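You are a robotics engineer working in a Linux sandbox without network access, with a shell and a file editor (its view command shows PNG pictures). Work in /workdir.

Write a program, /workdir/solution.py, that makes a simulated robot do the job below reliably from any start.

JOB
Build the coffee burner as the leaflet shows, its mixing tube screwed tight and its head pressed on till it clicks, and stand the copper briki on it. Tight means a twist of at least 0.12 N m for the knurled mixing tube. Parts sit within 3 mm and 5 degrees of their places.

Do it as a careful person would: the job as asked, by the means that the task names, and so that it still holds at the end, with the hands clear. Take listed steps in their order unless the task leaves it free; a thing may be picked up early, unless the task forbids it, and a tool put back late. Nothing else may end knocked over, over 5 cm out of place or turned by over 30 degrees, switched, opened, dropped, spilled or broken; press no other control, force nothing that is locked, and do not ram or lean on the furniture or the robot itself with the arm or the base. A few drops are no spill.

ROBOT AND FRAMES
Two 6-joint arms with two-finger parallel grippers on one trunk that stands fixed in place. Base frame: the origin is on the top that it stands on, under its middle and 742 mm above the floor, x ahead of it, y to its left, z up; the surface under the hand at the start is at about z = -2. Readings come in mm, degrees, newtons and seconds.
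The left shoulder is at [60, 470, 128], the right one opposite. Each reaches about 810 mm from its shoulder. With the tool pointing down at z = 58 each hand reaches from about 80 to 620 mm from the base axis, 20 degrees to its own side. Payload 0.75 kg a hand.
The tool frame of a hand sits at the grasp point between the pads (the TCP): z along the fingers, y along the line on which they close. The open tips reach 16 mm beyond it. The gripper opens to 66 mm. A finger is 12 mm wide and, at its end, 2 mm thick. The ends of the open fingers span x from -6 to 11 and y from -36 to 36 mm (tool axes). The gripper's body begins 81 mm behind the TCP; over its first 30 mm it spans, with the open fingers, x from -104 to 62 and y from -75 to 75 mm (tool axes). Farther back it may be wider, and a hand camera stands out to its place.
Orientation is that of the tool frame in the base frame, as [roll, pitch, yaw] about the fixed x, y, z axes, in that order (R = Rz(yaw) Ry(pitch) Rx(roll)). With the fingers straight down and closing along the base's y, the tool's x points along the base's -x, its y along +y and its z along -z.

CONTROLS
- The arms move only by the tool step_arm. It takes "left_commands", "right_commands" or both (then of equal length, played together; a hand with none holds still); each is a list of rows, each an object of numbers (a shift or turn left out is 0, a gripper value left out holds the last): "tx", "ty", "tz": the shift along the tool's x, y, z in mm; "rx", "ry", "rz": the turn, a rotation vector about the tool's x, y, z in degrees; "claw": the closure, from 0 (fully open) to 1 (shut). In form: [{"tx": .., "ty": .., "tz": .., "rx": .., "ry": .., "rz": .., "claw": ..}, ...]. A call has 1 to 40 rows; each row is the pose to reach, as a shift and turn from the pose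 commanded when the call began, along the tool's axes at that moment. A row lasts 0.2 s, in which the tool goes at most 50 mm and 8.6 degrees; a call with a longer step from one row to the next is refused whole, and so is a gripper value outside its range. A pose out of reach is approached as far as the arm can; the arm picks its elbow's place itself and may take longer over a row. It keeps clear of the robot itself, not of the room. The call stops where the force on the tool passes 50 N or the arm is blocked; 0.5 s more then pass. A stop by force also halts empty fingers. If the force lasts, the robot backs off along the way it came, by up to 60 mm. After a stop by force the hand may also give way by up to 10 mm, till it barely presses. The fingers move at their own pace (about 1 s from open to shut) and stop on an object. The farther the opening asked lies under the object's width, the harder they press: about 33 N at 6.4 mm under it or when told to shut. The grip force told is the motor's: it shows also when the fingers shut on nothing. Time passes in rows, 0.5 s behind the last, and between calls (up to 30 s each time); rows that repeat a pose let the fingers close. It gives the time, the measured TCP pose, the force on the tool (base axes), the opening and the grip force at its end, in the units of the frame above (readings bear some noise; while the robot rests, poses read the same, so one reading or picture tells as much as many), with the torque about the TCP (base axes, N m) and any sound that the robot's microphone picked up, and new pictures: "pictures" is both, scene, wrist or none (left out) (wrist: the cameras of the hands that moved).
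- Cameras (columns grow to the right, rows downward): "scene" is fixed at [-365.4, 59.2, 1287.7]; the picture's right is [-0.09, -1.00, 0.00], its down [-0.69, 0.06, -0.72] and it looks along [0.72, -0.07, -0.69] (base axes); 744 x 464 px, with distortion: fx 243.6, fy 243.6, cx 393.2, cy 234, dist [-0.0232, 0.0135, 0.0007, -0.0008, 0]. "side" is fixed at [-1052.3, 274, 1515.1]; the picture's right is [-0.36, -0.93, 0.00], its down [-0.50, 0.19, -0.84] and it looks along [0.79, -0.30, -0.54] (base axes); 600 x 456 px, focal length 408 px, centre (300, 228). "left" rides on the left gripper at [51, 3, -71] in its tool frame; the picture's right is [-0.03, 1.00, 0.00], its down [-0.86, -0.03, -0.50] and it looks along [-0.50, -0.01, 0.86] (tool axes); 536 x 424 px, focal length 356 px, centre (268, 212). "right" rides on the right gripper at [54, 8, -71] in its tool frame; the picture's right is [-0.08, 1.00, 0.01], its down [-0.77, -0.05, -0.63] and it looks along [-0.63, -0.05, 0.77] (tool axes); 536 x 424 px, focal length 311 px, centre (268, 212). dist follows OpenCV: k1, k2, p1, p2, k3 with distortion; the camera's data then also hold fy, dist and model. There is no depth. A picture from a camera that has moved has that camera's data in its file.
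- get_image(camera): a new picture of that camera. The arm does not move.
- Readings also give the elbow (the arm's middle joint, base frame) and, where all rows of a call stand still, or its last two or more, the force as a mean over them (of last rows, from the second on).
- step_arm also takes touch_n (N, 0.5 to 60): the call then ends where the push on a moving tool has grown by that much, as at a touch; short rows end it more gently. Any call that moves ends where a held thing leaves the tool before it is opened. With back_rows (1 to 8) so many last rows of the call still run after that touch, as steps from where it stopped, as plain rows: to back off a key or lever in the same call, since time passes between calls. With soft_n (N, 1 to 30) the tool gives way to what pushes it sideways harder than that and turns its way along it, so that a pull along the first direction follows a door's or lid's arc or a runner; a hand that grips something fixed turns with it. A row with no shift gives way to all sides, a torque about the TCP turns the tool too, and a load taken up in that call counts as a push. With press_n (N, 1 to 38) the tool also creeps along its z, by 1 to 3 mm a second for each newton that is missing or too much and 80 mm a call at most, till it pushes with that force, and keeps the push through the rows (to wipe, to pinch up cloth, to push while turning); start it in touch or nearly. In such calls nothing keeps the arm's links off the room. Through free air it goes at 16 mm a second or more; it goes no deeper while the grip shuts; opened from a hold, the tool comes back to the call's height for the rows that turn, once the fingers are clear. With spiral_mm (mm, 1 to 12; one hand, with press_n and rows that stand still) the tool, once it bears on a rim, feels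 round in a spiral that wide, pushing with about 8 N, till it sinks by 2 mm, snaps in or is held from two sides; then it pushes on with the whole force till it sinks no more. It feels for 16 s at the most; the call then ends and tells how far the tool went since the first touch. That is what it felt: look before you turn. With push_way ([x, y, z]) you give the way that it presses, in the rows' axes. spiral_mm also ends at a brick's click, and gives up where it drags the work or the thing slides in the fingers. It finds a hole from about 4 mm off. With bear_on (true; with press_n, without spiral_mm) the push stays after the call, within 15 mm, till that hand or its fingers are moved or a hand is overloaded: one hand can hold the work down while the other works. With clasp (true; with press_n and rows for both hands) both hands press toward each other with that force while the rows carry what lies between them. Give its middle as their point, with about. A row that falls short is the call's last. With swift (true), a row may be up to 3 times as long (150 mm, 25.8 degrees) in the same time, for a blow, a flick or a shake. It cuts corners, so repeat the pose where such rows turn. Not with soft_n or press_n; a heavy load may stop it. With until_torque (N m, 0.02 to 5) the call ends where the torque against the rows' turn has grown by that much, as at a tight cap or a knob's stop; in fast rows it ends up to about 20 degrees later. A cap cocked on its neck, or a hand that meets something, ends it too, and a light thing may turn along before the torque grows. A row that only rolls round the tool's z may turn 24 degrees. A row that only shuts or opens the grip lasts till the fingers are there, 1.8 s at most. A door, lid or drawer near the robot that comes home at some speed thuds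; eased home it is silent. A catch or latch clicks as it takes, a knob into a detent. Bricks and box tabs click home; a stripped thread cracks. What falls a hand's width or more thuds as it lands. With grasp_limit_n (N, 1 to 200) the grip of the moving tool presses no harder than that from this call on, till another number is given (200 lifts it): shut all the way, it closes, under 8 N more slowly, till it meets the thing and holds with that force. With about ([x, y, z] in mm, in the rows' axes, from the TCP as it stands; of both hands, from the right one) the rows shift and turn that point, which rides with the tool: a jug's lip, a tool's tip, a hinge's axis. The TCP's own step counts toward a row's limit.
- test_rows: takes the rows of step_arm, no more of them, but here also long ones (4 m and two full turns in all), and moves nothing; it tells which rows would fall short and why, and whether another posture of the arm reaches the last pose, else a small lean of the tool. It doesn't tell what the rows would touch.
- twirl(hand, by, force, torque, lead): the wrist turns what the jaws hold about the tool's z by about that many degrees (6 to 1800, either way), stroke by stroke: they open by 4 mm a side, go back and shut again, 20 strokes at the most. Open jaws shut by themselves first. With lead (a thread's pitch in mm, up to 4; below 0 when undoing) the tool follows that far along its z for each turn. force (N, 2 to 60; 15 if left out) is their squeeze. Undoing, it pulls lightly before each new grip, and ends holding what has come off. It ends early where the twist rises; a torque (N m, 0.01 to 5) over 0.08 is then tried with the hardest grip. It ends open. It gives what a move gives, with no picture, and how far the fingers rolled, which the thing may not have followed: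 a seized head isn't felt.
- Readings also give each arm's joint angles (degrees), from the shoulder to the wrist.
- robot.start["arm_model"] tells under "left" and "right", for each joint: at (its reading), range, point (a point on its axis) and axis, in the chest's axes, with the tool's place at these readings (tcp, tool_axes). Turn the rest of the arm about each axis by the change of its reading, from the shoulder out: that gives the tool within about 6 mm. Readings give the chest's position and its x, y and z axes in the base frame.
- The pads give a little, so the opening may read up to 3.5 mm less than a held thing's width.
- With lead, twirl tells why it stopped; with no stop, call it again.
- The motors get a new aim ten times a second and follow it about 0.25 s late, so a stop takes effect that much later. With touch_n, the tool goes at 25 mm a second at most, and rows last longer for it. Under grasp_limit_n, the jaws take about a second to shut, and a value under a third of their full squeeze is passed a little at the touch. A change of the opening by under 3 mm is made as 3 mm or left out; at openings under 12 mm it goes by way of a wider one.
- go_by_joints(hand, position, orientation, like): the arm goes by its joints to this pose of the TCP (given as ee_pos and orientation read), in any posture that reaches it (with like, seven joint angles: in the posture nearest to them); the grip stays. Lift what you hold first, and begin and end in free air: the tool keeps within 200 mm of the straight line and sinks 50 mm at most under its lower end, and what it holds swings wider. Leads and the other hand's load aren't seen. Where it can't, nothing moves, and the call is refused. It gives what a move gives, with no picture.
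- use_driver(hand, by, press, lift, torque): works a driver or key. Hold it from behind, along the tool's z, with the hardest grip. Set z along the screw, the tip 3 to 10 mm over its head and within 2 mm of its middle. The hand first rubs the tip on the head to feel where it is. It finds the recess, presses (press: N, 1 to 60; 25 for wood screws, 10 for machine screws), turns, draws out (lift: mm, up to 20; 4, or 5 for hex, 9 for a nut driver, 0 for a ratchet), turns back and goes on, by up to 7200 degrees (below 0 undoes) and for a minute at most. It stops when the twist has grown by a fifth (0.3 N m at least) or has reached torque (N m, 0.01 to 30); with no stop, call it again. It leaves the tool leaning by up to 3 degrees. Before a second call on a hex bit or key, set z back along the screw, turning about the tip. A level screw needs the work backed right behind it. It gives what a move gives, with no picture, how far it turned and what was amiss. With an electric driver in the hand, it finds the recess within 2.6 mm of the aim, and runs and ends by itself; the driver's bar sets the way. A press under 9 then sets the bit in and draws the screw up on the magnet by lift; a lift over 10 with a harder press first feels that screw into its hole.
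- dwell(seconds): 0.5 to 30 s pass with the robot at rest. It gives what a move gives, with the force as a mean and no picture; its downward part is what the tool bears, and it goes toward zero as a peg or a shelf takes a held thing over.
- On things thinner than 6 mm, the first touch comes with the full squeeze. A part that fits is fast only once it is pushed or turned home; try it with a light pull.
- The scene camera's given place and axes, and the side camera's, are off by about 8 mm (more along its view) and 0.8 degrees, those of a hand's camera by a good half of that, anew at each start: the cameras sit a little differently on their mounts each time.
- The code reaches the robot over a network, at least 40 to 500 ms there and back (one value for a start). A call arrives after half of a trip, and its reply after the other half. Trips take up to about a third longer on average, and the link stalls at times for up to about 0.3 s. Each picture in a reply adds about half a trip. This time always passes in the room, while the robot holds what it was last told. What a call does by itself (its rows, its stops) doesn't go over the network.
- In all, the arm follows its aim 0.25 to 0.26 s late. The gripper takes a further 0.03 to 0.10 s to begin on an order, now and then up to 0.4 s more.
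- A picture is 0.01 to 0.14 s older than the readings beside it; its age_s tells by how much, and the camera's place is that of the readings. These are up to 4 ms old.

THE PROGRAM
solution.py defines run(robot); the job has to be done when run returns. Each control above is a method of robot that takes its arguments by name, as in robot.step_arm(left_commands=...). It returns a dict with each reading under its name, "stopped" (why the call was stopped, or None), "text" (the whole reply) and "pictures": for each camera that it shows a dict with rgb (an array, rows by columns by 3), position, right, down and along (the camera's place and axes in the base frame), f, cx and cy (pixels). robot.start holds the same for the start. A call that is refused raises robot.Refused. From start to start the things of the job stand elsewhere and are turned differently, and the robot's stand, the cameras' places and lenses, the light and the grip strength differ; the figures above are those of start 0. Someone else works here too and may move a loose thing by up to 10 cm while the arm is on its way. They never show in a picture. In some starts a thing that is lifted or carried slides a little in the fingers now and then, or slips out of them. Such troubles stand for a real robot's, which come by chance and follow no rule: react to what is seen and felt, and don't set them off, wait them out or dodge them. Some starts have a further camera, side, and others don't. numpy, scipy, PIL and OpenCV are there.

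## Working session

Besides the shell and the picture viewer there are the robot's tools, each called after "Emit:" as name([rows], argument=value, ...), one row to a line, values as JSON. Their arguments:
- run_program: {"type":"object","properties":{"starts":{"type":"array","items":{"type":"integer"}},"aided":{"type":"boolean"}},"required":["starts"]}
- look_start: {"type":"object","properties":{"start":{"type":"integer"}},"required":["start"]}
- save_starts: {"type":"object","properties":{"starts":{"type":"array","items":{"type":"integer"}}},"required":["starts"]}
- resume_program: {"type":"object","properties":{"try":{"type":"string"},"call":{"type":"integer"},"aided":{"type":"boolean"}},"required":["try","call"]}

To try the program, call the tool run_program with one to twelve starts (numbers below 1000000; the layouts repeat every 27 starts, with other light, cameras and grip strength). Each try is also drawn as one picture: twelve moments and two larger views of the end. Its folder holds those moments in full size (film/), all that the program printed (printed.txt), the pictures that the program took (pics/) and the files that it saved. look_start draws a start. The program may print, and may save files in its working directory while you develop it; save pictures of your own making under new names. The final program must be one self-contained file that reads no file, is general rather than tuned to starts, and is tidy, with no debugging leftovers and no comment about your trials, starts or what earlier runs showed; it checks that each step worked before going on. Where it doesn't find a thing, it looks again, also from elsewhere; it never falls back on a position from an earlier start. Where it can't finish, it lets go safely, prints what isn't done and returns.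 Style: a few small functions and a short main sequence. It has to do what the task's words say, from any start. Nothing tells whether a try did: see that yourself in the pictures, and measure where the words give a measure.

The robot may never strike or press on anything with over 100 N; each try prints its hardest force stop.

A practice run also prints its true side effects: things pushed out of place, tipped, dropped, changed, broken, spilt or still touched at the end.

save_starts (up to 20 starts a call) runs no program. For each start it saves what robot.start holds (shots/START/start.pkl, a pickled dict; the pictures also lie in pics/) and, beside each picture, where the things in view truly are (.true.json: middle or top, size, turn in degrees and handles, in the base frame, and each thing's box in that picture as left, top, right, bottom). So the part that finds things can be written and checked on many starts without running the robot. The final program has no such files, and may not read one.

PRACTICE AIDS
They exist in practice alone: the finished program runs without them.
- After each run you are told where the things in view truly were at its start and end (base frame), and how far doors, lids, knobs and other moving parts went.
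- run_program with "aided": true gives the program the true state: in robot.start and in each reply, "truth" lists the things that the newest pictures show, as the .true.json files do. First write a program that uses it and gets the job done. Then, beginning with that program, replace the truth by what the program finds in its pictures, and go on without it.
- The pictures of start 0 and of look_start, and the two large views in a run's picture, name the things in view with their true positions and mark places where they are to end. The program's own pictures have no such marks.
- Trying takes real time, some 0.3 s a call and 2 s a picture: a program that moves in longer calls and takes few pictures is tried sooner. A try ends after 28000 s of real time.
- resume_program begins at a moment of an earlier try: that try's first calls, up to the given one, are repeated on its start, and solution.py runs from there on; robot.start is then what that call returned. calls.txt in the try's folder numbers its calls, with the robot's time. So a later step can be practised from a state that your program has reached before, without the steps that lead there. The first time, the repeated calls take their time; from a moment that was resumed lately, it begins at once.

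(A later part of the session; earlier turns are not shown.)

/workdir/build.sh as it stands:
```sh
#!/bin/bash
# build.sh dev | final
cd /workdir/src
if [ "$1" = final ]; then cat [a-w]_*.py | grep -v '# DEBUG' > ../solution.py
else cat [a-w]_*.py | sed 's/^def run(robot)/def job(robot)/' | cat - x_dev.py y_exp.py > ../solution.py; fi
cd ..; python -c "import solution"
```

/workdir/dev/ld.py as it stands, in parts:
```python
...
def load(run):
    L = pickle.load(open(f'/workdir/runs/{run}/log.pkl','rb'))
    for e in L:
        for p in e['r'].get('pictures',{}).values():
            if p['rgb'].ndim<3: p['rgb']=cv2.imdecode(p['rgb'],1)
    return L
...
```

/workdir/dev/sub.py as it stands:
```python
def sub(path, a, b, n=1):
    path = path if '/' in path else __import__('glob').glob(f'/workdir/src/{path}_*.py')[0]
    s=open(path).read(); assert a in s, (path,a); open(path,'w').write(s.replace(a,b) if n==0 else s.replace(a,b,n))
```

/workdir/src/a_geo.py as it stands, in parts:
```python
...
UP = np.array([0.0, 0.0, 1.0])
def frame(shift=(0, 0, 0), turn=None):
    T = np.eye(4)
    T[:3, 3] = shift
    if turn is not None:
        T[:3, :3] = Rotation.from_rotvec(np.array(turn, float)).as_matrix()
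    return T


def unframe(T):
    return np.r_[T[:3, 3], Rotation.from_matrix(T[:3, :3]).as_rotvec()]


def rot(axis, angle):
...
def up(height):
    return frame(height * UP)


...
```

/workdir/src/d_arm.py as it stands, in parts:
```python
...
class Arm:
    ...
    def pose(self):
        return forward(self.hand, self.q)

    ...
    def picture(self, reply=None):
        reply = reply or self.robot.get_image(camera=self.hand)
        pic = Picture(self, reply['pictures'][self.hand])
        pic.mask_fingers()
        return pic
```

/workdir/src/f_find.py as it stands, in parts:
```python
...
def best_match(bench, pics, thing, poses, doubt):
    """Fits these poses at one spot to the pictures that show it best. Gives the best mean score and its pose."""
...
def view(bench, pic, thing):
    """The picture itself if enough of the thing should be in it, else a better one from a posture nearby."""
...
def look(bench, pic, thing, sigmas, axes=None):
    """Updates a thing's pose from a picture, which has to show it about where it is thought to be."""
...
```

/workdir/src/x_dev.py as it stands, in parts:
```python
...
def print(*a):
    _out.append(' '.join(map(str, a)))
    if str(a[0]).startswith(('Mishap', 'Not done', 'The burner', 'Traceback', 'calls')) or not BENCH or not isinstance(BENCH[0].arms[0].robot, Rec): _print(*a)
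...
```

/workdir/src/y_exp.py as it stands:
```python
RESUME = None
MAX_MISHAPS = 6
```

```bash
cd /workdir && python - <<'E'
import sys; sys.path.insert(0,'dev')
from sub import sub
sub('h',"""    look(bench, view(bench, arm.picture(), thing), thing, (5, 5, 2, 0.008, 0.008, 0.1))
""","""    pic = view(bench, arm.picture(), thing)
    if thing is bench.tube:
        thing.pose = best_match(bench, [pic], thing, [planned, planned @ up(36) @ rot('x', np.pi)], 4)[1]
    look(bench, pic, thing, (5, 5, 2, 0.008, 0.008, 0.1))
""")
sub('h',"""    thing.pose = goal
    if seated""","""    thing.pose, thing.slot = goal, None
    if seated""")
sub('i',"""    steps = [('find the parts', get_bearings),
""","""    steps = [('find the body', get_bearings),
             ('find the parts', find_lost),
""")
import json,glob,collections
import numpy as np
c=collections.defaultdict(set)
for f in glob.glob('/workdir/shots/*/pics/*.true.json'):
    for t in json.load(open(f))['things']:
        if not any(k in t['name'] for k in ('burner','pot rest','flame','briki','tube','leaflet')): c[t['name']].add((*t['centre'],*t['size']))
for k,v in c.items():
    v=np.array(list(v)); print(k,len(v),'x',v[:,0].min(),v[:,0].max(),'|y|',abs(v[:,1]).min(),abs(v[:,1]).max(),'top',(v[:,2]+v[:,5]/2).max()); print(v[np.argsort(np.hypot(v[:,0]-100,abs(v[:,1])-300))[:4]])
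E
./build.sh
```

```text
ouzo glass 21 x 354.0 647.0 |y| 407.0 619.0 top 109.0
[[ 354. -575.   47.   52.   52.  109.]
 [ 494. -407.   50.   46.   46.  104.]
 [ 376. -619.   46.   46.   46.  105.]
 [ 470. -527.   41.   51.   51.  102.]]
cappuccino cup 16 x 327.0 619.0 |y| 369.0 586.0 top 72.0
[[327. 515.  30. 117.  95.  71.]
 [327. 516.  30. 117.  95.  71.]
 [392. 437.  30. 107.  86.  65.]
 [415. 467.  28. 118.  95.  71.]]
wine jug 8 x 318.0 650.0 |y| 676.0 876.0 top 115.0
[[318. 773.  53. 111.  81. 110.]
 [409. 791.  53. 121.  88. 121.]
 [396. 823.  45. 109.  79. 108.]
 [447. 794.  53. 125.  91. 124.]]
water glass 1 x 740.0 740.0 |y| 573.0 573.0 top 83.5
[[740. 573.  37.  77.  77.  93.]]
```

Emit:
run_program(starts=[200,201,202,203,204,205], aided=true)

```text
start 200: the program ran to its end; ended at 1649 s after 684 calls; force stops 0; side effects: none; picture: runs/026_start200/film.png
truly, at the start (base frame, mm): burner body middle [213.0, 19.0, 50.0], turned 29.0 degrees; flame cap middle [132.0, 262.0, 3.0], turned 71.0 degrees; pot rest middle [193.0, -193.0, 34.0], turned -55.0 degrees; pot rest middle [220.0, -173.0, 34.0], turned -54.0 degrees; pot rest middle [248.0, -153.0, 34.0], turned -54.0 degrees; pot rest middle [275.0, -134.0, 34.0], turned -54.0 degrees; copper briki middle [47.0, -230.0, 38.0], turned 88.0 degrees; knurled mixing tube middle [6.0, 248.0, 8.0], turned 160.0 degrees; burner head middle [214.0, 173.0, 4.0], turned 122.0 degrees; leaflet middle [479.0, 76.0, 130.0], turned -100.0 degrees; ouzo glass middle [520.0, -509.0, 46.0], turned -91.0 degrees; pot rest rack middle [242.0, -174.0, 7.0], turned -54.0 degrees
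truly, at the end (base frame, mm): burner body middle [213.0, 19.0, 50.0], turned 29.0 degrees; flame cap middle [132.0, 262.0, 3.0], turned 71.0 degrees; pot rest middle [193.0, -193.0, 34.0], turned -55.0 degrees; pot rest middle [220.0, -173.0, 34.0], turned -54.0 degrees; pot rest middle [248.0, -153.0, 34.0], turned -54.0 degrees; pot rest middle [275.0, -134.0, 34.0], turned -54.0 degrees; copper briki middle [47.0, -230.0, 38.0], turned 88.0 degrees; knurled mixing tube middle [6.0, 248.0, 8.0], turned 160.0 degrees; burner head middle [214.0, 173.0, 4.0], turned 122.0 degrees; pot rest rack middle [242.0, -174.0, 7.0], turned -54.0 degrees; leaflet middle [479.0, 76.0, 130.0], turned -100.0 degrees; ouzo glass middle [520.0, -509.0, 46.0], turned -91.0 degrees
Mishap: the views of the body do not agree
Mishap: the views of the body do not agree
Mishap: the views of the body do not agree
Mishap: the views of the body do not agree
Mishap: the views of the body do not agree
Mishap: the views of the body do not agree
Mishap: the views of the body do not agree
Traceback line 1393, in run
    job(R)
    ~~~^^^
  File "solution.py", line 1270, in job
    while steps and persist(bench, steps[0][1]):
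                    ~~~~~~~^^^^^^^^^^^^^^^^^^^^
  File "solution.py", line 1257, in persist
    mishap(bench, attempt)  # DEBUG
    ~~~~~~^^^^^^^^^^^^^^^^
  File "solution.py", line 1356, in mishap
    if R.mishaps > MAX_MISHAPS: raise RuntimeError('too many mishaps')
                                ^^^^^^^^^^^^^^^^^^^^^^^^^^^^^^^^^^^^^^
RuntimeError: too many mishaps

calls 684 cpu 133

start 201: the program ran to its end; ended at 1511 s after 663 calls; force stops 0; side effects: none; picture: runs/026_start201/film.png
truly, at the start (base frame, mm): burner body middle [225.0, -105.0, 50.0], turned -170.0 degrees; flame cap middle [128.0, 55.0, -1.0], turned 128.0 degrees; pot rest middle [214.0, -429.0, 32.0], turned -89.0 degrees; pot rest middle [251.0, -428.0, 32.0], turned -89.0 degrees; pot rest middle [287.0, -427.0, 32.0], turned -89.0 degrees; pot rest middle [324.0, -426.0, 32.0], turned -89.0 degrees; copper briki middle [149.0, -258.0, 37.0], turned 175.0 degrees; knurled mixing tube middle [252.0, 43.0, 4.0], turned 19.0 degrees; burner head middle [157.0, 281.0, 0.0], turned 130.0 degrees; cappuccino cup middle [415.0, 467.0, 28.0], turned -105.0 degrees; pot rest rack middle [269.0, -442.0, 3.0], turned -89.0 degrees; wine jug middle [409.0, 791.0, 53.0], turned -30.0 degrees; leaflet middle [429.0, 79.0, 127.0], turned -78.0 degrees
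truly, at the end (base frame, mm): burner body middle [225.0, -105.0, 50.0], turned -170.0 degrees; flame cap middle [128.0, 55.0, -1.0], turned 128.0 degrees; pot rest middle [214.0, -429.0, 32.0], turned -89.0 degrees; pot rest middle [251.0, -428.0, 32.0], turned -89.0 degrees; pot rest middle [287.0, -427.0, 32.0], turned -89.0 degrees; pot rest middle [324.0, -426.0, 32.0], turned -89.0 degrees; copper briki middle [149.0, -258.0, 37.0], turned 175.0 degrees; knurled mixing tube middle [252.0, 43.0, 4.0], turned 19.0 degrees; burner head middle [157.0, 281.0, 0.0], turned 130.0 degrees; leaflet middle [429.0, 79.0, 127.0], turned -78.0 degrees; pot rest rack middle [269.0, -442.0, 3.0], turned -89.0 degrees
Mishap: the views of the body do not agree
Mishap: the views of the body do not agree
Mishap: the views of the body do not agree
Mishap: the views of the body do not agree
Mishap: the views of the body do not agree
Mishap: the views of the body do not agree
Mishap: the views of the body do not agree
Traceback line 1393, in run
    job(R)
    ~~~^^^
  File "solution.py", line 1270, in job
    while steps and persist(bench, steps[0][1]):
                    ~~~~~~~^^^^^^^^^^^^^^^^^^^^
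  File "solution.py", line 1257, in persist
    mishap(bench, attempt)  # DEBUG
    ~~~~~~^^^^^^^^^^^^^^^^
  File "solution.py", line 1356, in mishap
    if R.mishaps > MAX_MISHAPS: raise RuntimeError('too many mishaps')
                                ^^^^^^^^^^^^^^^^^^^^^^^^^^^^^^^^^^^^^^
RuntimeError: too many mishaps

calls 663 cpu 129

start 202: the program ran to its end; ended at 1574 s after 663 calls; force stops 0; side effects: none; picture: runs/026_start202/film.png
truly, at the start (base frame, mm): burner body middle [222.0, 117.0, 52.0], turned 30.0 degrees; flame cap middle [126.0, 338.0, 1.0], turned 34.0 degrees; pot rest middle [352.0, -308.0, 34.0], turned -45.0 degrees; pot rest middle [377.0, -282.0, 34.0], turned -46.0 degrees; pot rest middle [403.0, -257.0, 34.0], turned -45.0 degrees; pot rest middle [429.0, -231.0, 34.0], turned -45.0 degrees; copper briki middle [159.0, -159.0, 39.0], turned 167.0 degrees; knurled mixing tube middle [186.0, -33.0, 6.0], turned -62.0 degrees; burner head middle [73.0, 58.0, 3.0], turned 20.0 degrees; leaflet middle [447.0, 84.0, 136.0], turned -76.0 degrees; pot rest rack middle [400.0, -280.0, 6.0], turned -45.0 degrees; ouzo glass middle [606.0, -504.0, 45.0], turned -35.0 degrees
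truly, at the end (base frame, mm): burner body middle [222.0, 117.0, 52.0], turned 30.0 degrees; flame cap middle [126.0, 338.0, 1.0], turned 34.0 degrees; pot rest middle [352.0, -308.0, 34.0], turned -45.0 degrees; pot rest middle [377.0, -282.0, 34.0], turned -46.0 degrees; pot rest middle [403.0, -257.0, 34.0], turned -45.0 degrees; pot rest middle [429.0, -231.0, 34.0], turned -45.0 degrees; copper briki middle [158.0, -159.0, 39.0], turned 167.0 degrees; knurled mixing tube middle [186.0, -33.0, 6.0], turned -62.0 degrees; burner head middle [73.0, 58.0, 3.0], turned 20.0 degrees; leaflet middle [447.0, 84.0, 136.0], turned -76.0 degrees; pot rest rack middle [400.0, -280.0, 6.0], turned -45.0 degrees
Mishap: the views of the body do not agree
Mishap: the views of the body do not agree
Mishap: the views of the body do not agree
Mishap: the views of the body do not agree
Mishap: the views of the body do not agree
Mishap: the views of the body do not agree
Mishap: the views of the body do not agree
Traceback line 1393, in run
    job(R)
    ~~~^^^
  File "solution.py", line 1270, in job
    while steps and persist(bench, steps[0][1]):
                    ~~~~~~~^^^^^^^^^^^^^^^^^^^^
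  File "solution.py", line 1257, in persist
    mishap(bench, attempt)  # DEBUG
    ~~~~~~^^^^^^^^^^^^^^^^
  File "solution.py", line 1356, in mishap
    if R.mishaps > MAX_MISHAPS: raise RuntimeError('too many mishaps')
                                ^^^^^^^^^^^^^^^^^^^^^^^^^^^^^^^^^^^^^^
RuntimeError: too many mishaps

calls 663 cpu 136

start 203: the program ran to its end; ended at 1548 s after 665 calls; force stops 0; side effects: none; picture: runs/026_start203/film.png
truly, at the start (base frame, mm): burner body middle [290.0, -8.0, 49.0], turned -73.0 degrees; flame cap middle [261.0, 146.0, -2.0], turned 153.0 degrees; pot rest middle [51.0, -240.0, 32.0], turned -38.0 degrees; pot rest middle [73.0, -211.0, 32.0], turned -38.0 degrees; pot rest middle [96.0, -182.0, 32.0], turned -38.0 degrees; pot rest middle [118.0, -153.0, 32.0], turned -38.0 degrees; copper briki middle [242.0, -218.0, 36.0], turned 81.0 degrees; knurled mixing tube middle [27.0, 231.0, 3.0], turned 73.0 degrees; burner head middle [136.0, 53.0, -1.0], turned 14.0 degrees; cappuccino cup middle [568.0, 471.0, 26.0], turned -141.0 degrees; ouzo glass middle [604.0, -477.0, 44.0], turned -21.0 degrees; pot rest rack middle [96.0, -205.0, 3.0], turned -38.0 degrees
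truly, at the end (base frame, mm): burner body middle [290.0, -8.0, 49.0], turned -73.0 degrees; flame cap middle [261.0, 146.0, -2.0], turned 153.0 degrees; pot rest middle [51.0, -240.0, 32.0], turned -38.0 degrees; pot rest middle [73.0, -211.0, 32.0], turned -38.0 degrees; pot rest middle [96.0, -182.0, 32.0], turned -38.0 degrees; pot rest middle [118.0, -153.0, 32.0], turned -38.0 degrees; copper briki middle [242.0, -218.0, 36.0], turned 81.0 degrees; knurled mixing tube middle [27.0, 231.0, 3.0], turned 73.0 degrees; burner head middle [136.0, 53.0, -1.0], turned 14.0 degrees; leaflet middle [483.0, 44.0, 115.0], turned -87.0 degrees; pot rest rack middle [96.0, -205.0, 3.0], turned -38.0 degrees
Mishap: the views of the body do not agree
Mishap: the views of the body do not agree
Mishap: the views of the body do not agree
Mishap: the views of the body do not agree
Mishap: the views of the body do not agree
Mishap: the views of the body do not agree
Mishap: the views of the body do not agree
Traceback line 1393, in run
    job(R)
    ~~~^^^
  File "solution.py", line 1270, in job
    while steps and persist(bench, steps[0][1]):
                    ~~~~~~~^^^^^^^^^^^^^^^^^^^^
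  File "solution.py", line 1257, in persist
    mishap(bench, attempt)  # DEBUG
    ~~~~~~^^^^^^^^^^^^^^^^
  File "solution.py", line 1356, in mishap
    if R.mishaps > MAX_MISHAPS: raise RuntimeError('too many mishaps')
                                ^^^^^^^^^^^^^^^^^^^^^^^^^^^^^^^^^^^^^^
RuntimeError: too many mishaps

calls 665 cpu 130

start 204: the program ran to its end; ended at 1516 s after 655 calls; force stops 0; side effects: none; picture: runs/026_start204/film.png
truly, at the start (base frame, mm): burner body middle [178.0, -80.0, 51.0], turned 45.0 degrees; flame cap middle [-27.0, 216.0, 3.0], turned 117.0 degrees; pot rest middle [148.0, -231.0, 35.0], turned -117.0 degrees; pot rest middle [179.0, -247.0, 35.0], turned -117.0 degrees; pot rest middle [210.0, -263.0, 35.0], turned -117.0 degrees; pot rest middle [241.0, -279.0, 35.0], turned -117.0 degrees; copper briki middle [214.0, -431.0, 39.0], turned -128.0 degrees; knurled mixing tube middle [199.0, 86.0, 7.0], turned 162.0 degrees; burner head middle [14.0, 129.0, 4.0], turned -177.0 degrees; ouzo glass middle [433.0, -594.0, 51.0], turned -13.0 degrees; cappuccino cup middle [548.0, 396.0, 31.0], turned -92.0 degrees; leaflet middle [442.0, -189.0, 128.0], turned -100.0 degrees; wine jug middle [597.0, 683.0, 54.0], turned -47.0 degrees; pot rest rack middle [188.0, -267.0, 7.0], turned -117.0 degrees
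truly, at the end (base frame, mm): burner body middle [178.0, -80.0, 51.0], turned 45.0 degrees; flame cap middle [-27.0, 216.0, 3.0], turned 117.0 degrees; pot rest middle [148.0, -231.0, 35.0], turned -117.0 degrees; pot rest middle [179.0, -247.0, 35.0], turned -117.0 degrees; pot rest middle [210.0, -263.0, 35.0], turned -117.0 degrees; pot rest middle [241.0, -279.0, 35.0], turned -117.0 degrees; copper briki middle [214.0, -431.0, 39.0], turned -128.0 degrees; knurled mixing tube middle [199.0, 86.0, 7.0], turned 162.0 degrees; burner head middle [14.0, 129.0, 4.0], turned -177.0 degrees; leaflet middle [442.0, -189.0, 128.0], turned -100.0 degrees; pot rest rack middle [188.0, -267.0, 7.0], turned -117.0 degrees; ouzo glass middle [433.0, -594.0, 51.0], turned -13.0 degrees
Mishap: the views of the body do not agree
Mishap: the views of the body do not agree
Mishap: the views of the body do not agree
Mishap: the views of the body do not agree
Mishap: the views of the body do not agree
Mishap: the views of the body do not agree
Mishap: the views of the body do not agree
Traceback line 1393, in run
    job(R)
    ~~~^^^
  File "solution.py", line 1270, in job
    while steps and persist(bench, steps[0][1]):
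                    ~~~~~~~^^^^^^^^^^^^^^^^^^^^
  File "solution.py", line 1257, in persist
    mishap(bench, attempt)  # DEBUG
    ~~~~~~^^^^^^^^^^^^^^^^
  File "solution.py", line 1356, in mishap
    if R.mishaps > MAX_MISHAPS: raise RuntimeError('too many mishaps')
                                ^^^^^^^^^^^^^^^^^^^^^^^^^^^^^^^^^^^^^^
RuntimeError: too many mishaps

calls 655 cpu 134

start 205: the program ran to its end; ended at 1511 s after 664 calls; force stops 0; side effects: none; picture: runs/026_start205/film.png
truly, at the start (base frame, mm): burner body middle [297.0, 37.0, 53.0], turned -48.0 degrees; flame cap middle [143.0, -2.0, -1.0], turned 93.0 degrees; pot rest middle [379.0, -212.0, 34.0], turned 101.0 degrees; pot rest middle [340.0, -220.0, 34.0], turned 101.0 degrees; pot rest middle [302.0, -228.0, 34.0], turned 101.0 degrees; pot rest middle [264.0, -235.0, 34.0], turned 101.0 degrees; copper briki middle [259.0, -80.0, 39.0], turned 0.0 degrees; knurled mixing tube middle [85.0, 306.0, 4.0], turned -1.0 degrees; burner head middle [159.0, 73.0, 0.0], turned -96.0 degrees; pot rest rack middle [318.0, -208.0, 3.0], turned 101.0 degrees; leaflet middle [515.0, 56.0, 123.0], turned -94.0 degrees
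truly, at the end (base frame, mm): burner body middle [297.0, 37.0, 53.0], turned -48.0 degrees; flame cap middle [143.0, -2.0, -1.0], turned 93.0 degrees; pot rest middle [379.0, -212.0, 34.0], turned 101.0 degrees; pot rest middle [340.0, -220.0, 34.0], turned 101.0 degrees; pot rest middle [302.0, -228.0, 34.0], turned 101.0 degrees; pot rest middle [264.0, -235.0, 34.0], turned 101.0 degrees; copper briki middle [259.0, -80.0, 39.0], turned 0.0 degrees; knurled mixing tube middle [85.0, 306.0, 4.0], turned -1.0 degrees; burner head middle [159.0, 73.0, 0.0], turned -96.0 degrees; leaflet middle [515.0, 56.0, 123.0], turned -94.0 degrees; pot rest rack middle [318.0, -208.0, 3.0], turned 101.0 degrees
Mishap: the views of the body do not agree
Mishap: the views of the body do not agree
Mishap: the views of the body do not agree
Mishap: the views of the body do not agree
Mishap: the views of the body do not agree
Mishap: the views of the body do not agree
Mishap: the views of the body do not agree
Traceback line 1393, in run
    job(R)
    ~~~^^^
  File "solution.py", line 1270, in job
    while steps and persist(bench, steps[0][1]):
                    ~~~~~~~^^^^^^^^^^^^^^^^^^^^
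  File "solution.py", line 1257, in persist
    mishap(bench, attempt)  # DEBUG
    ~~~~~~^^^^^^^^^^^^^^^^
  File "solution.py", line 1356, in mishap
    if R.mishaps > MAX_MISHAPS: raise RuntimeError('too many mishaps')
                                ^^^^^^^^^^^^^^^^^^^^^^^^^^^^^^^^^^^^^^
RuntimeError: too many mishaps

calls 664 cpu 133
```

```bash
cd /workdir && head -c 1500 runs/026_start200/out.txt; python - <<'E'
import pickle,numpy as np
np.set_printoptions(precision=1,suppress=True)
F=pickle.load(open('/workdir/runs/026_start200/fits.pkl','rb'))
for f in F[55:75]: print(f['n'],f['kind'],f['guess'][:3,3],f['pose'][:3,3],round(f['score'],2))
E
```

```text
      tint 111.2
   search body 0.66 [229.01  -3.22 -24.7 ]
      tint 68.0
cal [[1.6, -1.1, -0.3, -1.2, 1.1, -0.9, 0.3, 0.3, -0.0], [-0.5, -0.1, -1.1, 0.4, -0.5, 0.5, -0.6, -0.6, 0.0]] 0.94 [225.7  20.    3.8] [9.2 9.  6.5 8.5 9.6 9.5 9.6 4.1 9.1 7.  9.4 4.2 6.8 8.6 5.6 4.7]
cal [[1.6, -0.9, -0.3, -1.0, 0.8, -1.0, 0.2, 0.1, -0.0], [-0.7, -0.0, -1.0, 0.4, -0.5, 0.4, -0.6, -0.5, 0.0]] 0.941 [227.1  19.3   2.3] [ 9.   8.8  6.3  8.3  7.2 10.2  4.3  9.4  6.8  9.5  3.9  6.   8.1  5.9  3.1]
cal [[1.6, -0.5, -0.9, -0.7, 1.0, -1.0, 0.2, 0.2, -0.0], [-0.9, -0.1, -1.0, 0.4, -0.5, 0.2, -0.6, -0.5, 0.0]] 0.937 [228.9  18.1   3.4] [8.4 8.4 5.9 7.7 6.2 4.5 9.6 7.  9.6 3.5 4.4 7.  4.5 2. ]
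cal [[1.6, -0.5, -1.0, -0.7, 1.0, -1.2, 0.3, 0.1, -0.0], [-0.8, -0.3, -0.8, 0.1, -0.5, 0.3, -0.4, -0.3, 0.0]] 0.937 [228.7  17.6   4.5] [8.3 8.  6.9 7.  5.7 4.3 8.4 6.8 3.1 3.5 6.3 4.4 2.3]
cal [[1.7, -0.5, -1.0, -0.6, 0.9, -1.4, 0.3, 0.2, -0.0], [-1.0, -0.3, -0.8, 0.4, -0.5, -0.3, -0.4, -0.2, -0.0]] 0.939 [229.3  17.5   3.7] [8.4 7.8 4.8 7.6 5.7 4.5 5.7 3.4 2.9 6.  5.  2.9]
Mishap: the views of the body do not agree
   !! #95 ['taken'] [66.0, 66.0]
      tint 112.1
   search body 0.63 [222.84  25.83 -27.64]
      tint 67.1
cal [[1.1, -0.7, -0.5, -1.5, 1.1, -1.5, 0.1, 0.3, -0.0], [-0.1, -0.3, -0.4, 0.5, -0.3, 1.0, -0.3, -0.3, 0.0]] 0.938 [219.   16.8   1.7] [ 6.3 10.3  7.4  4.8  4.2  3.7  3.3  5.6  4.9  5.3  3.8  5.1  2.7  5.8  5.3  3. ]
cal [[1.3, -0.8, -0.5, -1.5, 1.1, -1.6, 0.1, 0.3, -0.0], [-0.3, -0.316 body [212.9  23.9 -29.6] [229.   -3.2 -24.7] 0.69
8 body [212.9  23.9 -29.6] [221.9  -6.6 -33. ] 0.62
40 body [229.   -3.2 -24.7] [220.7   7.3 -20.6] 0.85
40 body [220.7   7.3 -20.6] [220.7   7.3 -20.6] 0.85
44 body [229.   -3.2 -24.7] [220.8   8.2 -22.4] 0.89
44 body [220.8   8.2 -22.4] [220.8   8.2 -22.4] 0.89
47 body [229.   -3.2 -24.7] [225.7  23.9 -20.9] 0.5
47 body [225.7  23.9 -20.9] [225.7  23.9 -20.9] 0.5
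50 body [229.   -3.2 -24.7] [217.6  18.5 -24.7] 0.81
50 body [217.6  18.5 -24.7] [217.6  18.5 -24.7] 0.81
53 body [229.   -3.2 -24.7] [222.9  13.6 -18.3] 0.79
53 body [222.9  13.6 -18.3] [222.9  13.6 -18.3] 0.79
58 body [229.   -3.2 -24.7] [220.2  22.  -20.5] 0.74
58 body [220.2  22.  -20.5] [220.2  22.  -20.5] 0.74
61 body [229.   -3.2 -24.7] [207.9  17.2 -26.9] 0.68
61 body [207.9  17.2 -26.9] [207.9  17.2 -27. ] 0.68
63 body [229.   -3.2 -24.7] [213.3  10.7 -19. ] 0.79
63 body [213.3  10.7 -19. ] [213.3  10.7 -19. ] 0.79
67 body [229.   -3.2 -24.7] [220.3  13.9 -23.8] 0.82
67 body [220.3  13.9 -23.8] [220.3  13.9 -23.8] 0.82
```

```bash
cd /workdir && python - <<'E'
import sys; sys.path.insert(0,'dev')
from sub import sub
sub('f',"""        return np.mean([score for _, _, score in fits]), max(fits, key=lambda f: f[2])[0]
""","""        best = max(fits, key=lambda f: f[2])[0]
        level = frame((*best[:2, 3], pose[2, 3]), unframe(best @ inv(pose))[3:] * UP) @ frame(-pose[:3, 3]) @ pose
        return np.mean([score for _, _, score in fits]), level
""")
sub('y',"MAX_MISHAPS = 6","MAX_MISHAPS = 4")
E
./build.sh; rm -rf runs/026*
```

```text
(no output)
```

Emit:
run_program(starts=[200,201], aided=true)

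```text
start 200: the program ran to its end; ended at 557 s after 254 calls; force stops 0; side effects: none; picture: runs/027_start200/film.png
truly, at the start (base frame, mm): burner body middle [213.0, 19.0, 50.0], turned 29.0 degrees; flame cap middle [132.0, 262.0, 3.0], turned 71.0 degrees; pot rest middle [193.0, -193.0, 34.0], turned -55.0 degrees; pot rest middle [220.0, -173.0, 34.0], turned -54.0 degrees; pot rest middle [248.0, -153.0, 34.0], turned -54.0 degrees; pot rest middle [275.0, -134.0, 34.0], turned -54.0 degrees; copper briki middle [47.0, -230.0, 38.0], turned 88.0 degrees; knurled mixing tube middle [6.0, 248.0, 8.0], turned 160.0 degrees; burner head middle [214.0, 173.0, 4.0], turned 122.0 degrees; leaflet middle [479.0, 76.0, 130.0], turned -100.0 degrees; ouzo glass middle [520.0, -509.0, 46.0], turned -91.0 degrees; pot rest rack middle [242.0, -174.0, 7.0], turned -54.0 degrees
truly, at the end (base frame, mm): burner body middle [213.0, 19.0, 50.0], turned 29.0 degrees; flame cap middle [132.0, 262.0, 3.0], turned 71.0 degrees; pot rest middle [193.0, -193.0, 34.0], turned -55.0 degrees; pot rest middle [220.0, -173.0, 34.0], turned -54.0 degrees; pot rest middle [248.0, -153.0, 34.0], turned -54.0 degrees; pot rest middle [275.0, -134.0, 34.0], turned -54.0 degrees; copper briki middle [47.0, -230.0, 38.0], turned 88.0 degrees; knurled mixing tube middle [6.0, 248.0, 8.0], turned 160.0 degrees; burner head middle [214.0, 173.0, 4.0], turned 122.0 degrees; ouzo glass middle [520.0, -509.0, 46.0], turned -91.0 degrees; pot rest rack middle [242.0, -174.0, 7.0], turned -54.0 degrees
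Mishap: the left arm stopped short (out of reach)
Mishap: the tube is not seen where it should be
Mishap: the tube is not seen where it should be
Mishap: the tube takes too many moves
Mishap: the tube takes too many moves
Traceback line 1395, in run
    job(R)
    ~~~^^^
  File "solution.py", line 1272, in job
    while steps and persist(bench, steps[0][1]):
                    ~~~~~~~^^^^^^^^^^^^^^^^^^^^
  File "solution.py", line 1259, in persist
    mishap(bench, attempt)  # DEBUG
    ~~~~~~^^^^^^^^^^^^^^^^
  File "solution.py", line 1358, in mishap
    if R.mishaps > MAX_MISHAPS: raise RuntimeError('too many mishaps')
                                ^^^^^^^^^^^^^^^^^^^^^^^^^^^^^^^^^^^^^^
RuntimeError: too many mishaps

calls 254 cpu 47

start 201: the program ran to its end; ended at 782 s after 312 calls; force stops 0; side effects: none; picture: runs/027_start201/film.png
truly, at the start (base frame, mm): burner body middle [225.0, -105.0, 50.0], turned -170.0 degrees; flame cap middle [128.0, 55.0, -1.0], turned 128.0 degrees; pot rest middle [214.0, -429.0, 32.0], turned -89.0 degrees; pot rest middle [251.0, -428.0, 32.0], turned -89.0 degrees; pot rest middle [287.0, -427.0, 32.0], turned -89.0 degrees; pot rest middle [324.0, -426.0, 32.0], turned -89.0 degrees; copper briki middle [149.0, -258.0, 37.0], turned 175.0 degrees; knurled mixing tube middle [252.0, 43.0, 4.0], turned 19.0 degrees; burner head middle [157.0, 281.0, 0.0], turned 130.0 degrees; cappuccino cup middle [415.0, 467.0, 28.0], turned -105.0 degrees; pot rest rack middle [269.0, -442.0, 3.0], turned -89.0 degrees; wine jug middle [409.0, 791.0, 53.0], turned -30.0 degrees; leaflet middle [429.0, 79.0, 127.0], turned -78.0 degrees
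truly, at the end (base frame, mm): burner body middle [225.0, -105.0, 50.0], turned -170.0 degrees; flame cap middle [128.0, 55.0, -1.0], turned 128.0 degrees; pot rest middle [214.0, -429.0, 32.0], turned -89.0 degrees; pot rest middle [251.0, -428.0, 32.0], turned -89.0 degrees; pot rest middle [287.0, -427.0, 32.0], turned -89.0 degrees; pot rest middle [324.0, -426.0, 32.0], turned -89.0 degrees; copper briki middle [149.0, -258.0, 37.0], turned 175.0 degrees; knurled mixing tube middle [297.0, -302.0, 4.0], turned -91.0 degrees; burner head middle [157.0, 281.0, 0.0], turned 130.0 degrees; pot rest rack middle [269.0, -442.0, 3.0], turned -89.0 degrees; cappuccino cup middle [415.0, 467.0, 28.0], turned -105.0 degrees; ouzo glass middle [604.0, -484.0, 41.0], turned -56.0 degrees; leaflet middle [429.0, 79.0, 127.0], turned -78.0 degrees
Mishap: the body is not seen where it should be
Mishap: the body is not seen where it should be
Mishap: the tube takes too many moves
Mishap: the tube takes too many moves
Mishap: the tube takes too many moves
Traceback line 1395, in run
    job(R)
    ~~~^^^
  File "solution.py", line 1272, in job
    while steps and persist(bench, steps[0][1]):
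                    ~~~~~~~^^^^^^^^^^^^^^^^^^^^
  File "solution.py", line 1259, in persist
    mishap(bench, attempt)  # DEBUG
    ~~~~~~^^^^^^^^^^^^^^^^
  File "solution.py", line 1358, in mishap
    if R.mishaps > MAX_MISHAPS: raise RuntimeError('too many mishaps')
                                ^^^^^^^^^^^^^^^^^^^^^^^^^^^^^^^^^^^^^^
RuntimeError: too many mishaps

calls 312 cpu 223
```

```bash
cd /workdir && grep -v truth runs/027_start200/out.txt | cut -c1-250 | head -42; echo; grep -v truth runs/027_start201/out.txt | cut -c1-220 | head -50
```

```text
      tint 112.4
   search body 0.65 [229.21  -2.77  -5.  ]
      tint 68.7
cal [[1.1, -0.4, -0.1, -1.7, 1.0, -1.5, -0.1, 0.1, -0.0], [-0.1, -0.1, -0.1, 0.9, -0.7, 1.6, -0.0, -0.0, 0.0]] 0.942 [215.   19.6  -3.2] [1.6 2.4 2.2 2.1 3.3 2.9 3.6 2.4 2.  4.1 2.8 1.9 2.5 2.5 2.5 2.1]
   knob [294, 408, 411, 399]
      tint 73.9
      tint 57.9
   search briki 0.86 [  49.09 -268.84   -3.23]
      tint 136.9
   search cap 0.96 [133.21 261.08  -3.23]
      tint 116.4
   search head 0.84 [216.45 173.42  -3.23]
      tint 98.5
   search rack 0.83 [ 246.08 -174.04   -3.23]
      tint 5.6
   search tube 0.37 [-23.33 361.01   7.14]
== #93 tube cost 3.8 left lean 49 w 20.7 to [214.96  19.63  86.09]
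Mishap: the left arm stopped short (out of reach)
   !! #96 ["left hand out of reach, approached as far as the arm can: row 7 (row 7: the arm would meet the robot's body; short by 21.0 mm and 0.0 degrees)", "left joints allow a turn about the tool's z of: [110.0, 0.0]"] [35.0, 66.0]
== #99 tube cost 5.9 left lean 49 w 20.7 to [214.96  19.63  86.09]
   #104 look tube 0.29 [0.35 0.01 0.07] [ 0.   -0.02  0.01]
Mishap: the tube is not seen where it should be
   !! #104 ['taken'] [31.0, 66.0]
   search tube 0.23 [-57.57 349.72   7.14]
      tint 7.9
   search tube 0.38 [523.64 552.38   7.14]
== #142 tube cost 6.9 left lean 49 w 20.7 to [214.96  19.63  86.09]
   #146 look tube 0.38 [-0.16 -0.12  0.06] [-0.01 -0.01  0.44]
Mishap: the tube is not seen where it should be
   !! #146 ['taken'] [35.0, 66.0]
   search tube 0 [507.17 543.47   7.14]
      tint 6.8
   search tube 0.72 [ 24.04 240.23   7.14]
== #184 tube cost 6.8 left lean 49 w 20.7 to [214.96  19.63  86.09]
   #188 look tube 0.71 [ 0.09 -0.03 -0.63] [0.02 0.07 0.02]
== #188 tube cost 6.9 left lean 49 w 20.7 to [214.96  19.63  86.09]
   #192 look tube 0.72 [ 0.02 -0.    0.42] [-0.03 -0.09  0.01]
== #192 tube cost 6.9 left lean 49 w 20.7 to [214.96  19.63  86.09]
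   #196 look tube 0.69 [-0.04  0.02 -0.24] [ 0.02  0.07 -0.02]
== #196 tube cost 6.9 left lean 49 w 20.7 to [214.96  19.63  86.09]
   #200 look tube 0.71 [ 0.02 -0.01  0.44] [-0.03 -0.09 -0.01]
== #200 tube cost 6.9 left lean 49 w 20.7 to [214.96  19.63  86.09]

      tint 112.5
   search body 0.61 [ 211.61 -109.02   -5.  ]
      tint 49.7
cal [[1.0, 0.5, -0.3, -1.3, 3.0, 0.7, 0.2, -0.1, 0.0], [1.9, 0.3, 0.3, -3.3, -1.3, -2.8, -0.3, 0.2, -0.0]] 1.022 [ 222.  -104.7   -8.6] [1.7 2.2 3.4 0.9 2.9 1.7 5.2 1.7 3.6 2.1 0.9 2.1 2.  4.1 3.  1.4]
   knob [267, 381, 410, 399]
      tint 60.7
      tint 54.9
   search briki 0.8 [ 189.13 -262.79   -8.62]
      tint 145.2
   search cap 0.92 [122.88  53.41  -8.62]
      tint 126.4
   search head 0.9 [150.85 279.42  -8.62]
      tint 86.5
   search rack 0.75 [ 271.82 -443.83   -8.62]
      tint 19.6
   search tube 0.76 [228.81  34.39   2.61]
== #93 tube cost 7.2 right lean 90 w 22.5 to [ 279.57 -300.      2.61]
   #99 look tube 0.63 [ 0.06  0.02 -1.2 ] [-0.03  0.16 -0.  ]
   #107 down [-0.35  0.56  0.52 -0.15 -0.17 -0.13]
   #108 grip 21.0 -1.5
   #112 in hand tube 0.71 [-0.15  0.09  2.18] [-0.04  3.88 -0.59]
   #114 over [-2.26 -0.37  4.37] [-0.02  0.09  0.1 ] [1.0, 0.6, 1.6]
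   #115 sunk 0 [-4.36 -1.42 -1.46] [-0.79  1.11 -0.12] [-4.3, -3.2, 16.4]
== #118 tube cost 3.4 right lean 49 w 22.5 to [ 221.95 -104.7    88.23]
   #121 look tube 0.63 [-0.03 -0.04 -1.62] [0.   0.02 0.06]
   #125 down [-0.19 -0.15  0.58  0.03  0.12 -0.03]
   #126 grip 21.1 -1.4
   #130 in hand tube 0.68 [-0.23 -0.11 -0.14] [-0.33  1.35  0.07]
   #130 look body 0.4 [-0.21  1.01  0.23] [0.25 0.08 0.18]
Mishap: the body is not seen where it should be
   !! #130 ['taken'] [66.0, 21.1]
   search body 0.65 [ 222.44 -105.62   -8.62]
   knob [270, 268, 416, 421]
== #168 tube cost 5.2 right lean 50 w 21.0 to [ 222.44 -105.62   88.23]
   #170 in hand tube 0.59 [ 0.95  0.33 -2.03] [-0.51  3.36 -0.15]
   #170 look body 0.39 [-0.77  1.75  0.03] [0.2  0.09 0.06]
Mishap: the body is not seen where it should be
   !! #170 ['taken'] [66.0, 21.0]
   search body 0.62 [ 221.8  -105.31   -8.62]
   knob [285, 408, 353, 260]
== #208 tube cost 10.5 right lean 54 w 21.0 to [ 279.57 -300.      2.61]
   #210 in hand tube 0.72 [-0.12 -0.03  0.4 ] [-0.09  2.13 -0.2 ]
   #212 over [-0.05  0.56  5.35] [-0.13 -0.13  0.06] [0.9, -0.2, 1.4]
   #213 sunk 0 [-3.7  -0.81 -1.15] [-0.67  1.34  0.11] [-2.3, -1.6, 8.8]
== #216 tube cost 4.5 right lean 49 w 22.5 to [ 221.8  -105.31   88.23]
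   #220 look tube 0.67 [-0.57 -0.01 -1.02] [ 0.   -0.12 -0.07]
== #220 tube cost 7.1 right lean 90 w 22.5 to [ 279.57 -250.      2.61]
   #224 look tube 0.68 [ 0.14 -0.05 -1.4 ] [0.   0.18 0.05]
== #224 tube cost 4.6 right lean 49 w 22.5 to [ 221.8  -105.31   88.23]
   #228 look tube 0.66 [ 0.06 -0.02  0.78] [-0.   -0.06 -0.01]
```

```bash
cd /workdir && cat dev/ms.py; python dev/ms.py 027_200:188,192 027_201:130,170,220,224; python - <<'E'
import pickle,numpy as np
np.set_printoptions(precision=1,suppress=True)
for r,ns in (('200',(188,192)),('201',(220,224))):
  F=pickle.load(open(f'/workdir/runs/027_start{r}/fits.pkl','rb'))
  for f in F:
    if f['n'] in ns: print(f['n'],f['kind'],f['guess'][:3,3],f['guess'][:3,2],f['pose'][:3,3],f['pose'][:3,2],round(f['score'],2))
E
```

```text
"""ms.py run:n[,n..] ... [-c]: montage of fits across runs"""
import sys; sys.path.insert(0,'/workdir/dev')
from sh import *
import glob
a=[x for x in sys.argv[1:] if x[0]!='-']; crop='-c' in sys.argv; raw='-r' in sys.argv
N=sum(len(x.split(':')[1].split(',')) for x in a); cols=2 if N in(1,2,4) else 3 if N<=9 else 4 if N<=16 else 6; ims=[]; W=1200
for x in a:
    run,ns=x.split(':'); run=run.replace('_','_start') if 'start' not in run else run
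    L=pickle.load(open(f'/workdir/runs/{run}/log.pkl','rb')); F=pickle.load(open(f'/workdir/runs/{run}/fits.pkl','rb')); SH={}
    for n in map(int,ns.split(',')):
        e=[e for e in L if e['n']==n and e['r']['pictures']][0]; p=list(e['r']['pictures'].values())[0]; it=[]; txt=''; rgb=cv2.imdecode(p['rgb'],1); free=None
        for f in F:
            if f['n']==n and not raw:
                if f['size'] not in SH: SH[f['size']]=dict(S.make_shapes(f['size']),mast=S.MAST,leaflet=S.LEAFLET)
                sh=SH[f['size']]; b=S.inv(f['cam']); it.append((sh[f['kind']],b@f['pose'],[(sh[k],b@T) for k,T in f['others']])); txt+=' %s %.2f'%(f['kind'],f['score'])
                class P: pass
                q=P(); q.opening=f['opening']; q.arm=P(); q.arm.eye=f['eye']; q.f=p['f']; q.centre=np.array([267.5,211.5]); q.project=lambda x:S.Picture.project(q,x); q.free=np.ones(rgb.shape[:2],np.uint8); S.Picture.mask_fingers(q); free=q.free
        im=draw(rgb,it,p['f'],crop=crop,free=free); k=W/cols/max(im.shape[:2]); im=cv2.resize(im,None,fx=k,fy=k,interpolation=cv2.INTER_AREA)
        cv2.putText(im,'%s#%d'%(run.split('start')[1],n)+txt,(3,14),0,.5,(0,255,0),1); ims.append(im)
show('a.png',ims,min(cols,len(ims)))
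188 tube [ 24.  240.2   7.1] [-0.9  0.3  0. ] [ 25.4 240.9   6.5] [-0.9  0.3  0. ] 0.6
188 tube [-10.  252.    7.1] [ 0.9 -0.3 -0. ] [ -2.7 250.3   6.7] [ 0.9 -0.3 -0. ] 0.7
188 tube [ -2.7 250.3   7.1] [ 0.9 -0.3 -0. ] [ -2.5 250.2   6.6] [ 0.9 -0.3 -0. ] 0.71
188 tube [ 25.4 240.9   7.1] [-0.9  0.3  0. ] [ 25.4 240.9   6.5] [-0.9  0.3 -0. ] 0.6
188 tube [ -2.5 250.2   7.1] [ 0.9 -0.3 -0. ] [ -2.4 250.2   6.5] [ 0.9 -0.3 -0. ] 0.71
192 tube [ -2.4 250.2   6.5] [ 0.9 -0.3 -0. ] [ -4.3 249.7   6.9] [ 0.9 -0.3 -0. ] 0.43
192 tube [ 31.8 238.8   6.5] [-0.9  0.3  0. ] [ 23.5 240.3   7. ] [-0.9  0.3 -0. ] 0.72
192 tube [ 23.5 240.3   6.5] [-0.9  0.3  0. ] [ 23.3 240.4   6.9] [-0.9  0.3 -0. ] 0.72
192 tube [ -4.3 249.7   6.5] [ 0.9 -0.3 -0. ] [ -4.2 249.7   6.9] [ 0.9 -0.3 -0. ] 0.43
192 tube [ 23.3 240.4   6.5] [-0.9  0.3  0. ] [ 23.4 240.4   6.9] [-0.9  0.3 -0. ] 0.72
220 tube [ 279.6 -300.     2.6] [1. 0. 0.] [ 273.9 -301.     1.3] [ 1.  0. -0.] 0.62
220 tube [ 315.6 -300.     2.6] [-1.  0. -0.] [ 308.9 -301.1    2.5] [-1. -0.  0.] 0.58
220 tube [ 273.9 -301.     2.6] [1. 0. 0.] [ 273.8 -301.     1.3] [ 1.  0. -0.] 0.62
220 tube [ 308.9 -301.1    2.6] [-1. -0. -0.] [ 307.  -301.     1.8] [-1. -0. -0.] 0.65
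220 tube [ 307.  -301.     2.6] [-1. -0. -0.] [ 306.4 -301.     1.6] [-1. -0. -0.] 0.67
224 tube [ 306.4 -301.     1.6] [-1. -0. -0.] [ 307.7 -300.8    1.4] [-1. -0. -0.] 0.4
224 tube [ 270.4 -301.     1.5] [1. 0. 0.] [ 276.2 -300.9    0.7] [ 1. -0. -0.] 0.67
224 tube [ 276.2 -300.9    1.5] [ 1. -0.  0.] [ 276.3 -300.9    0.6] [ 1. -0. -0.] 0.68
224 tube [ 307.7 -300.8    1.6] [-1. -0. -0.] [ 307.8 -300.8    1.4] [-1.  0. -0.] 0.4
224 tube [ 276.3 -300.9    1.5] [ 1. -0.  0.] [ 276.4 -300.9    0.1] [ 1.  0. -0.] 0.68Traceback (most recent call last):
  File "/workdir/dev/ms.py", line 17, in <module>
    q=P(); q.opening=f['opening']; q.arm=P(); q.arm.eye=f['eye']; q.f=p['f']; q.centre=np.array([267.5,211.5]); q.project=lambda x:S.Picture.project(q,x); q.free=np.ones(rgb.shape[:2],np.uint8); S.Picture.mask_fingers(q); free=q.free
                                                                                                                                                                                                   ~~~~~~~~~~~~~~~~~~~~~~^^^
  File "/workdir/solution.py", line 281, in mask_fingers
    self.free = self.without([apply(inv(self.arm.eye), finger) for finger in fingers(self.opening, 80)])
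                ^^^^^^^^^^^^
AttributeError: 'P' object has no attribute 'without'
```

View /workdir/tmp/a.png

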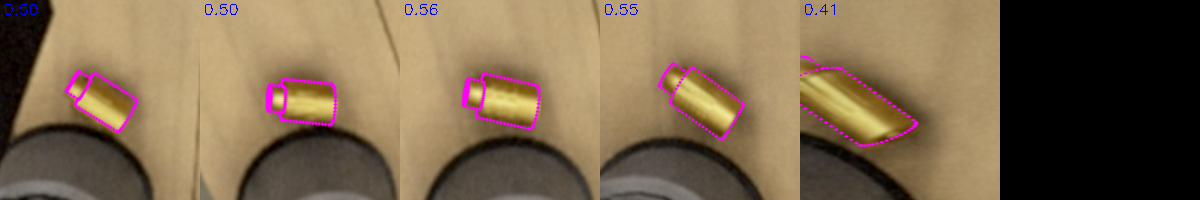

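```bash
cd /workdir && sed -i 's/q.free=np.ones/q.without=lambda x:S.Picture.without(q,x); q.free=np.ones/' dev/ms.py && sed -i "s/        for f in F:/        for f in {(f['n'],f['kind']):f for f in F}.values():/" dev/ms.py && python dev/ms.py 027_200:188,192 027_201:130,170,220,224
```

```text
(no output)
```

View /workdir/tmp/a.png

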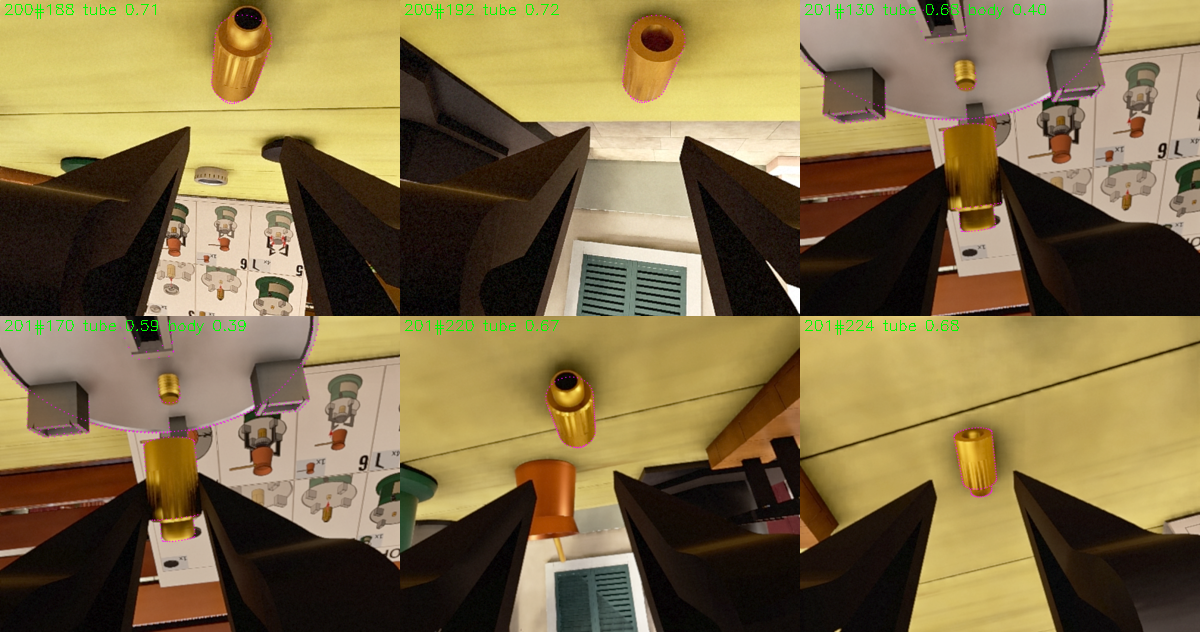

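```bash
cd /workdir && python - <<'E'
import cv2,glob,numpy as np,json
ims=[]
for s in list(range(40))+list(range(100,120)):
    f=glob.glob(f'shots/{s}/pics/*scene*.png')[0]; im=cv2.imread(f)
    T=json.load(open(glob.glob(f'shots/{s}/pics/*scene*.true.json')[0]))['things']
    b=[t['box'] for t in T if 'tube' in t['name']] or [[300,200,320,220]]; b=b[0]; cx,cy=(b[0]+b[2])//2,(b[1]+b[3])//2
    c=cv2.resize(cv2.getRectSubPix(im,(70,70),(cx,cy)),(100,100)); cv2.putText(c,f'{s}/{s%27}',(2,12),0,.4,(255,0,255),1); ims.append(c)
cv2.imwrite('tmp/a.png',np.vstack([np.hstack(ims[i:i+12]) for i in range(0,60,12)]))
E
```

```text
(no output)
```

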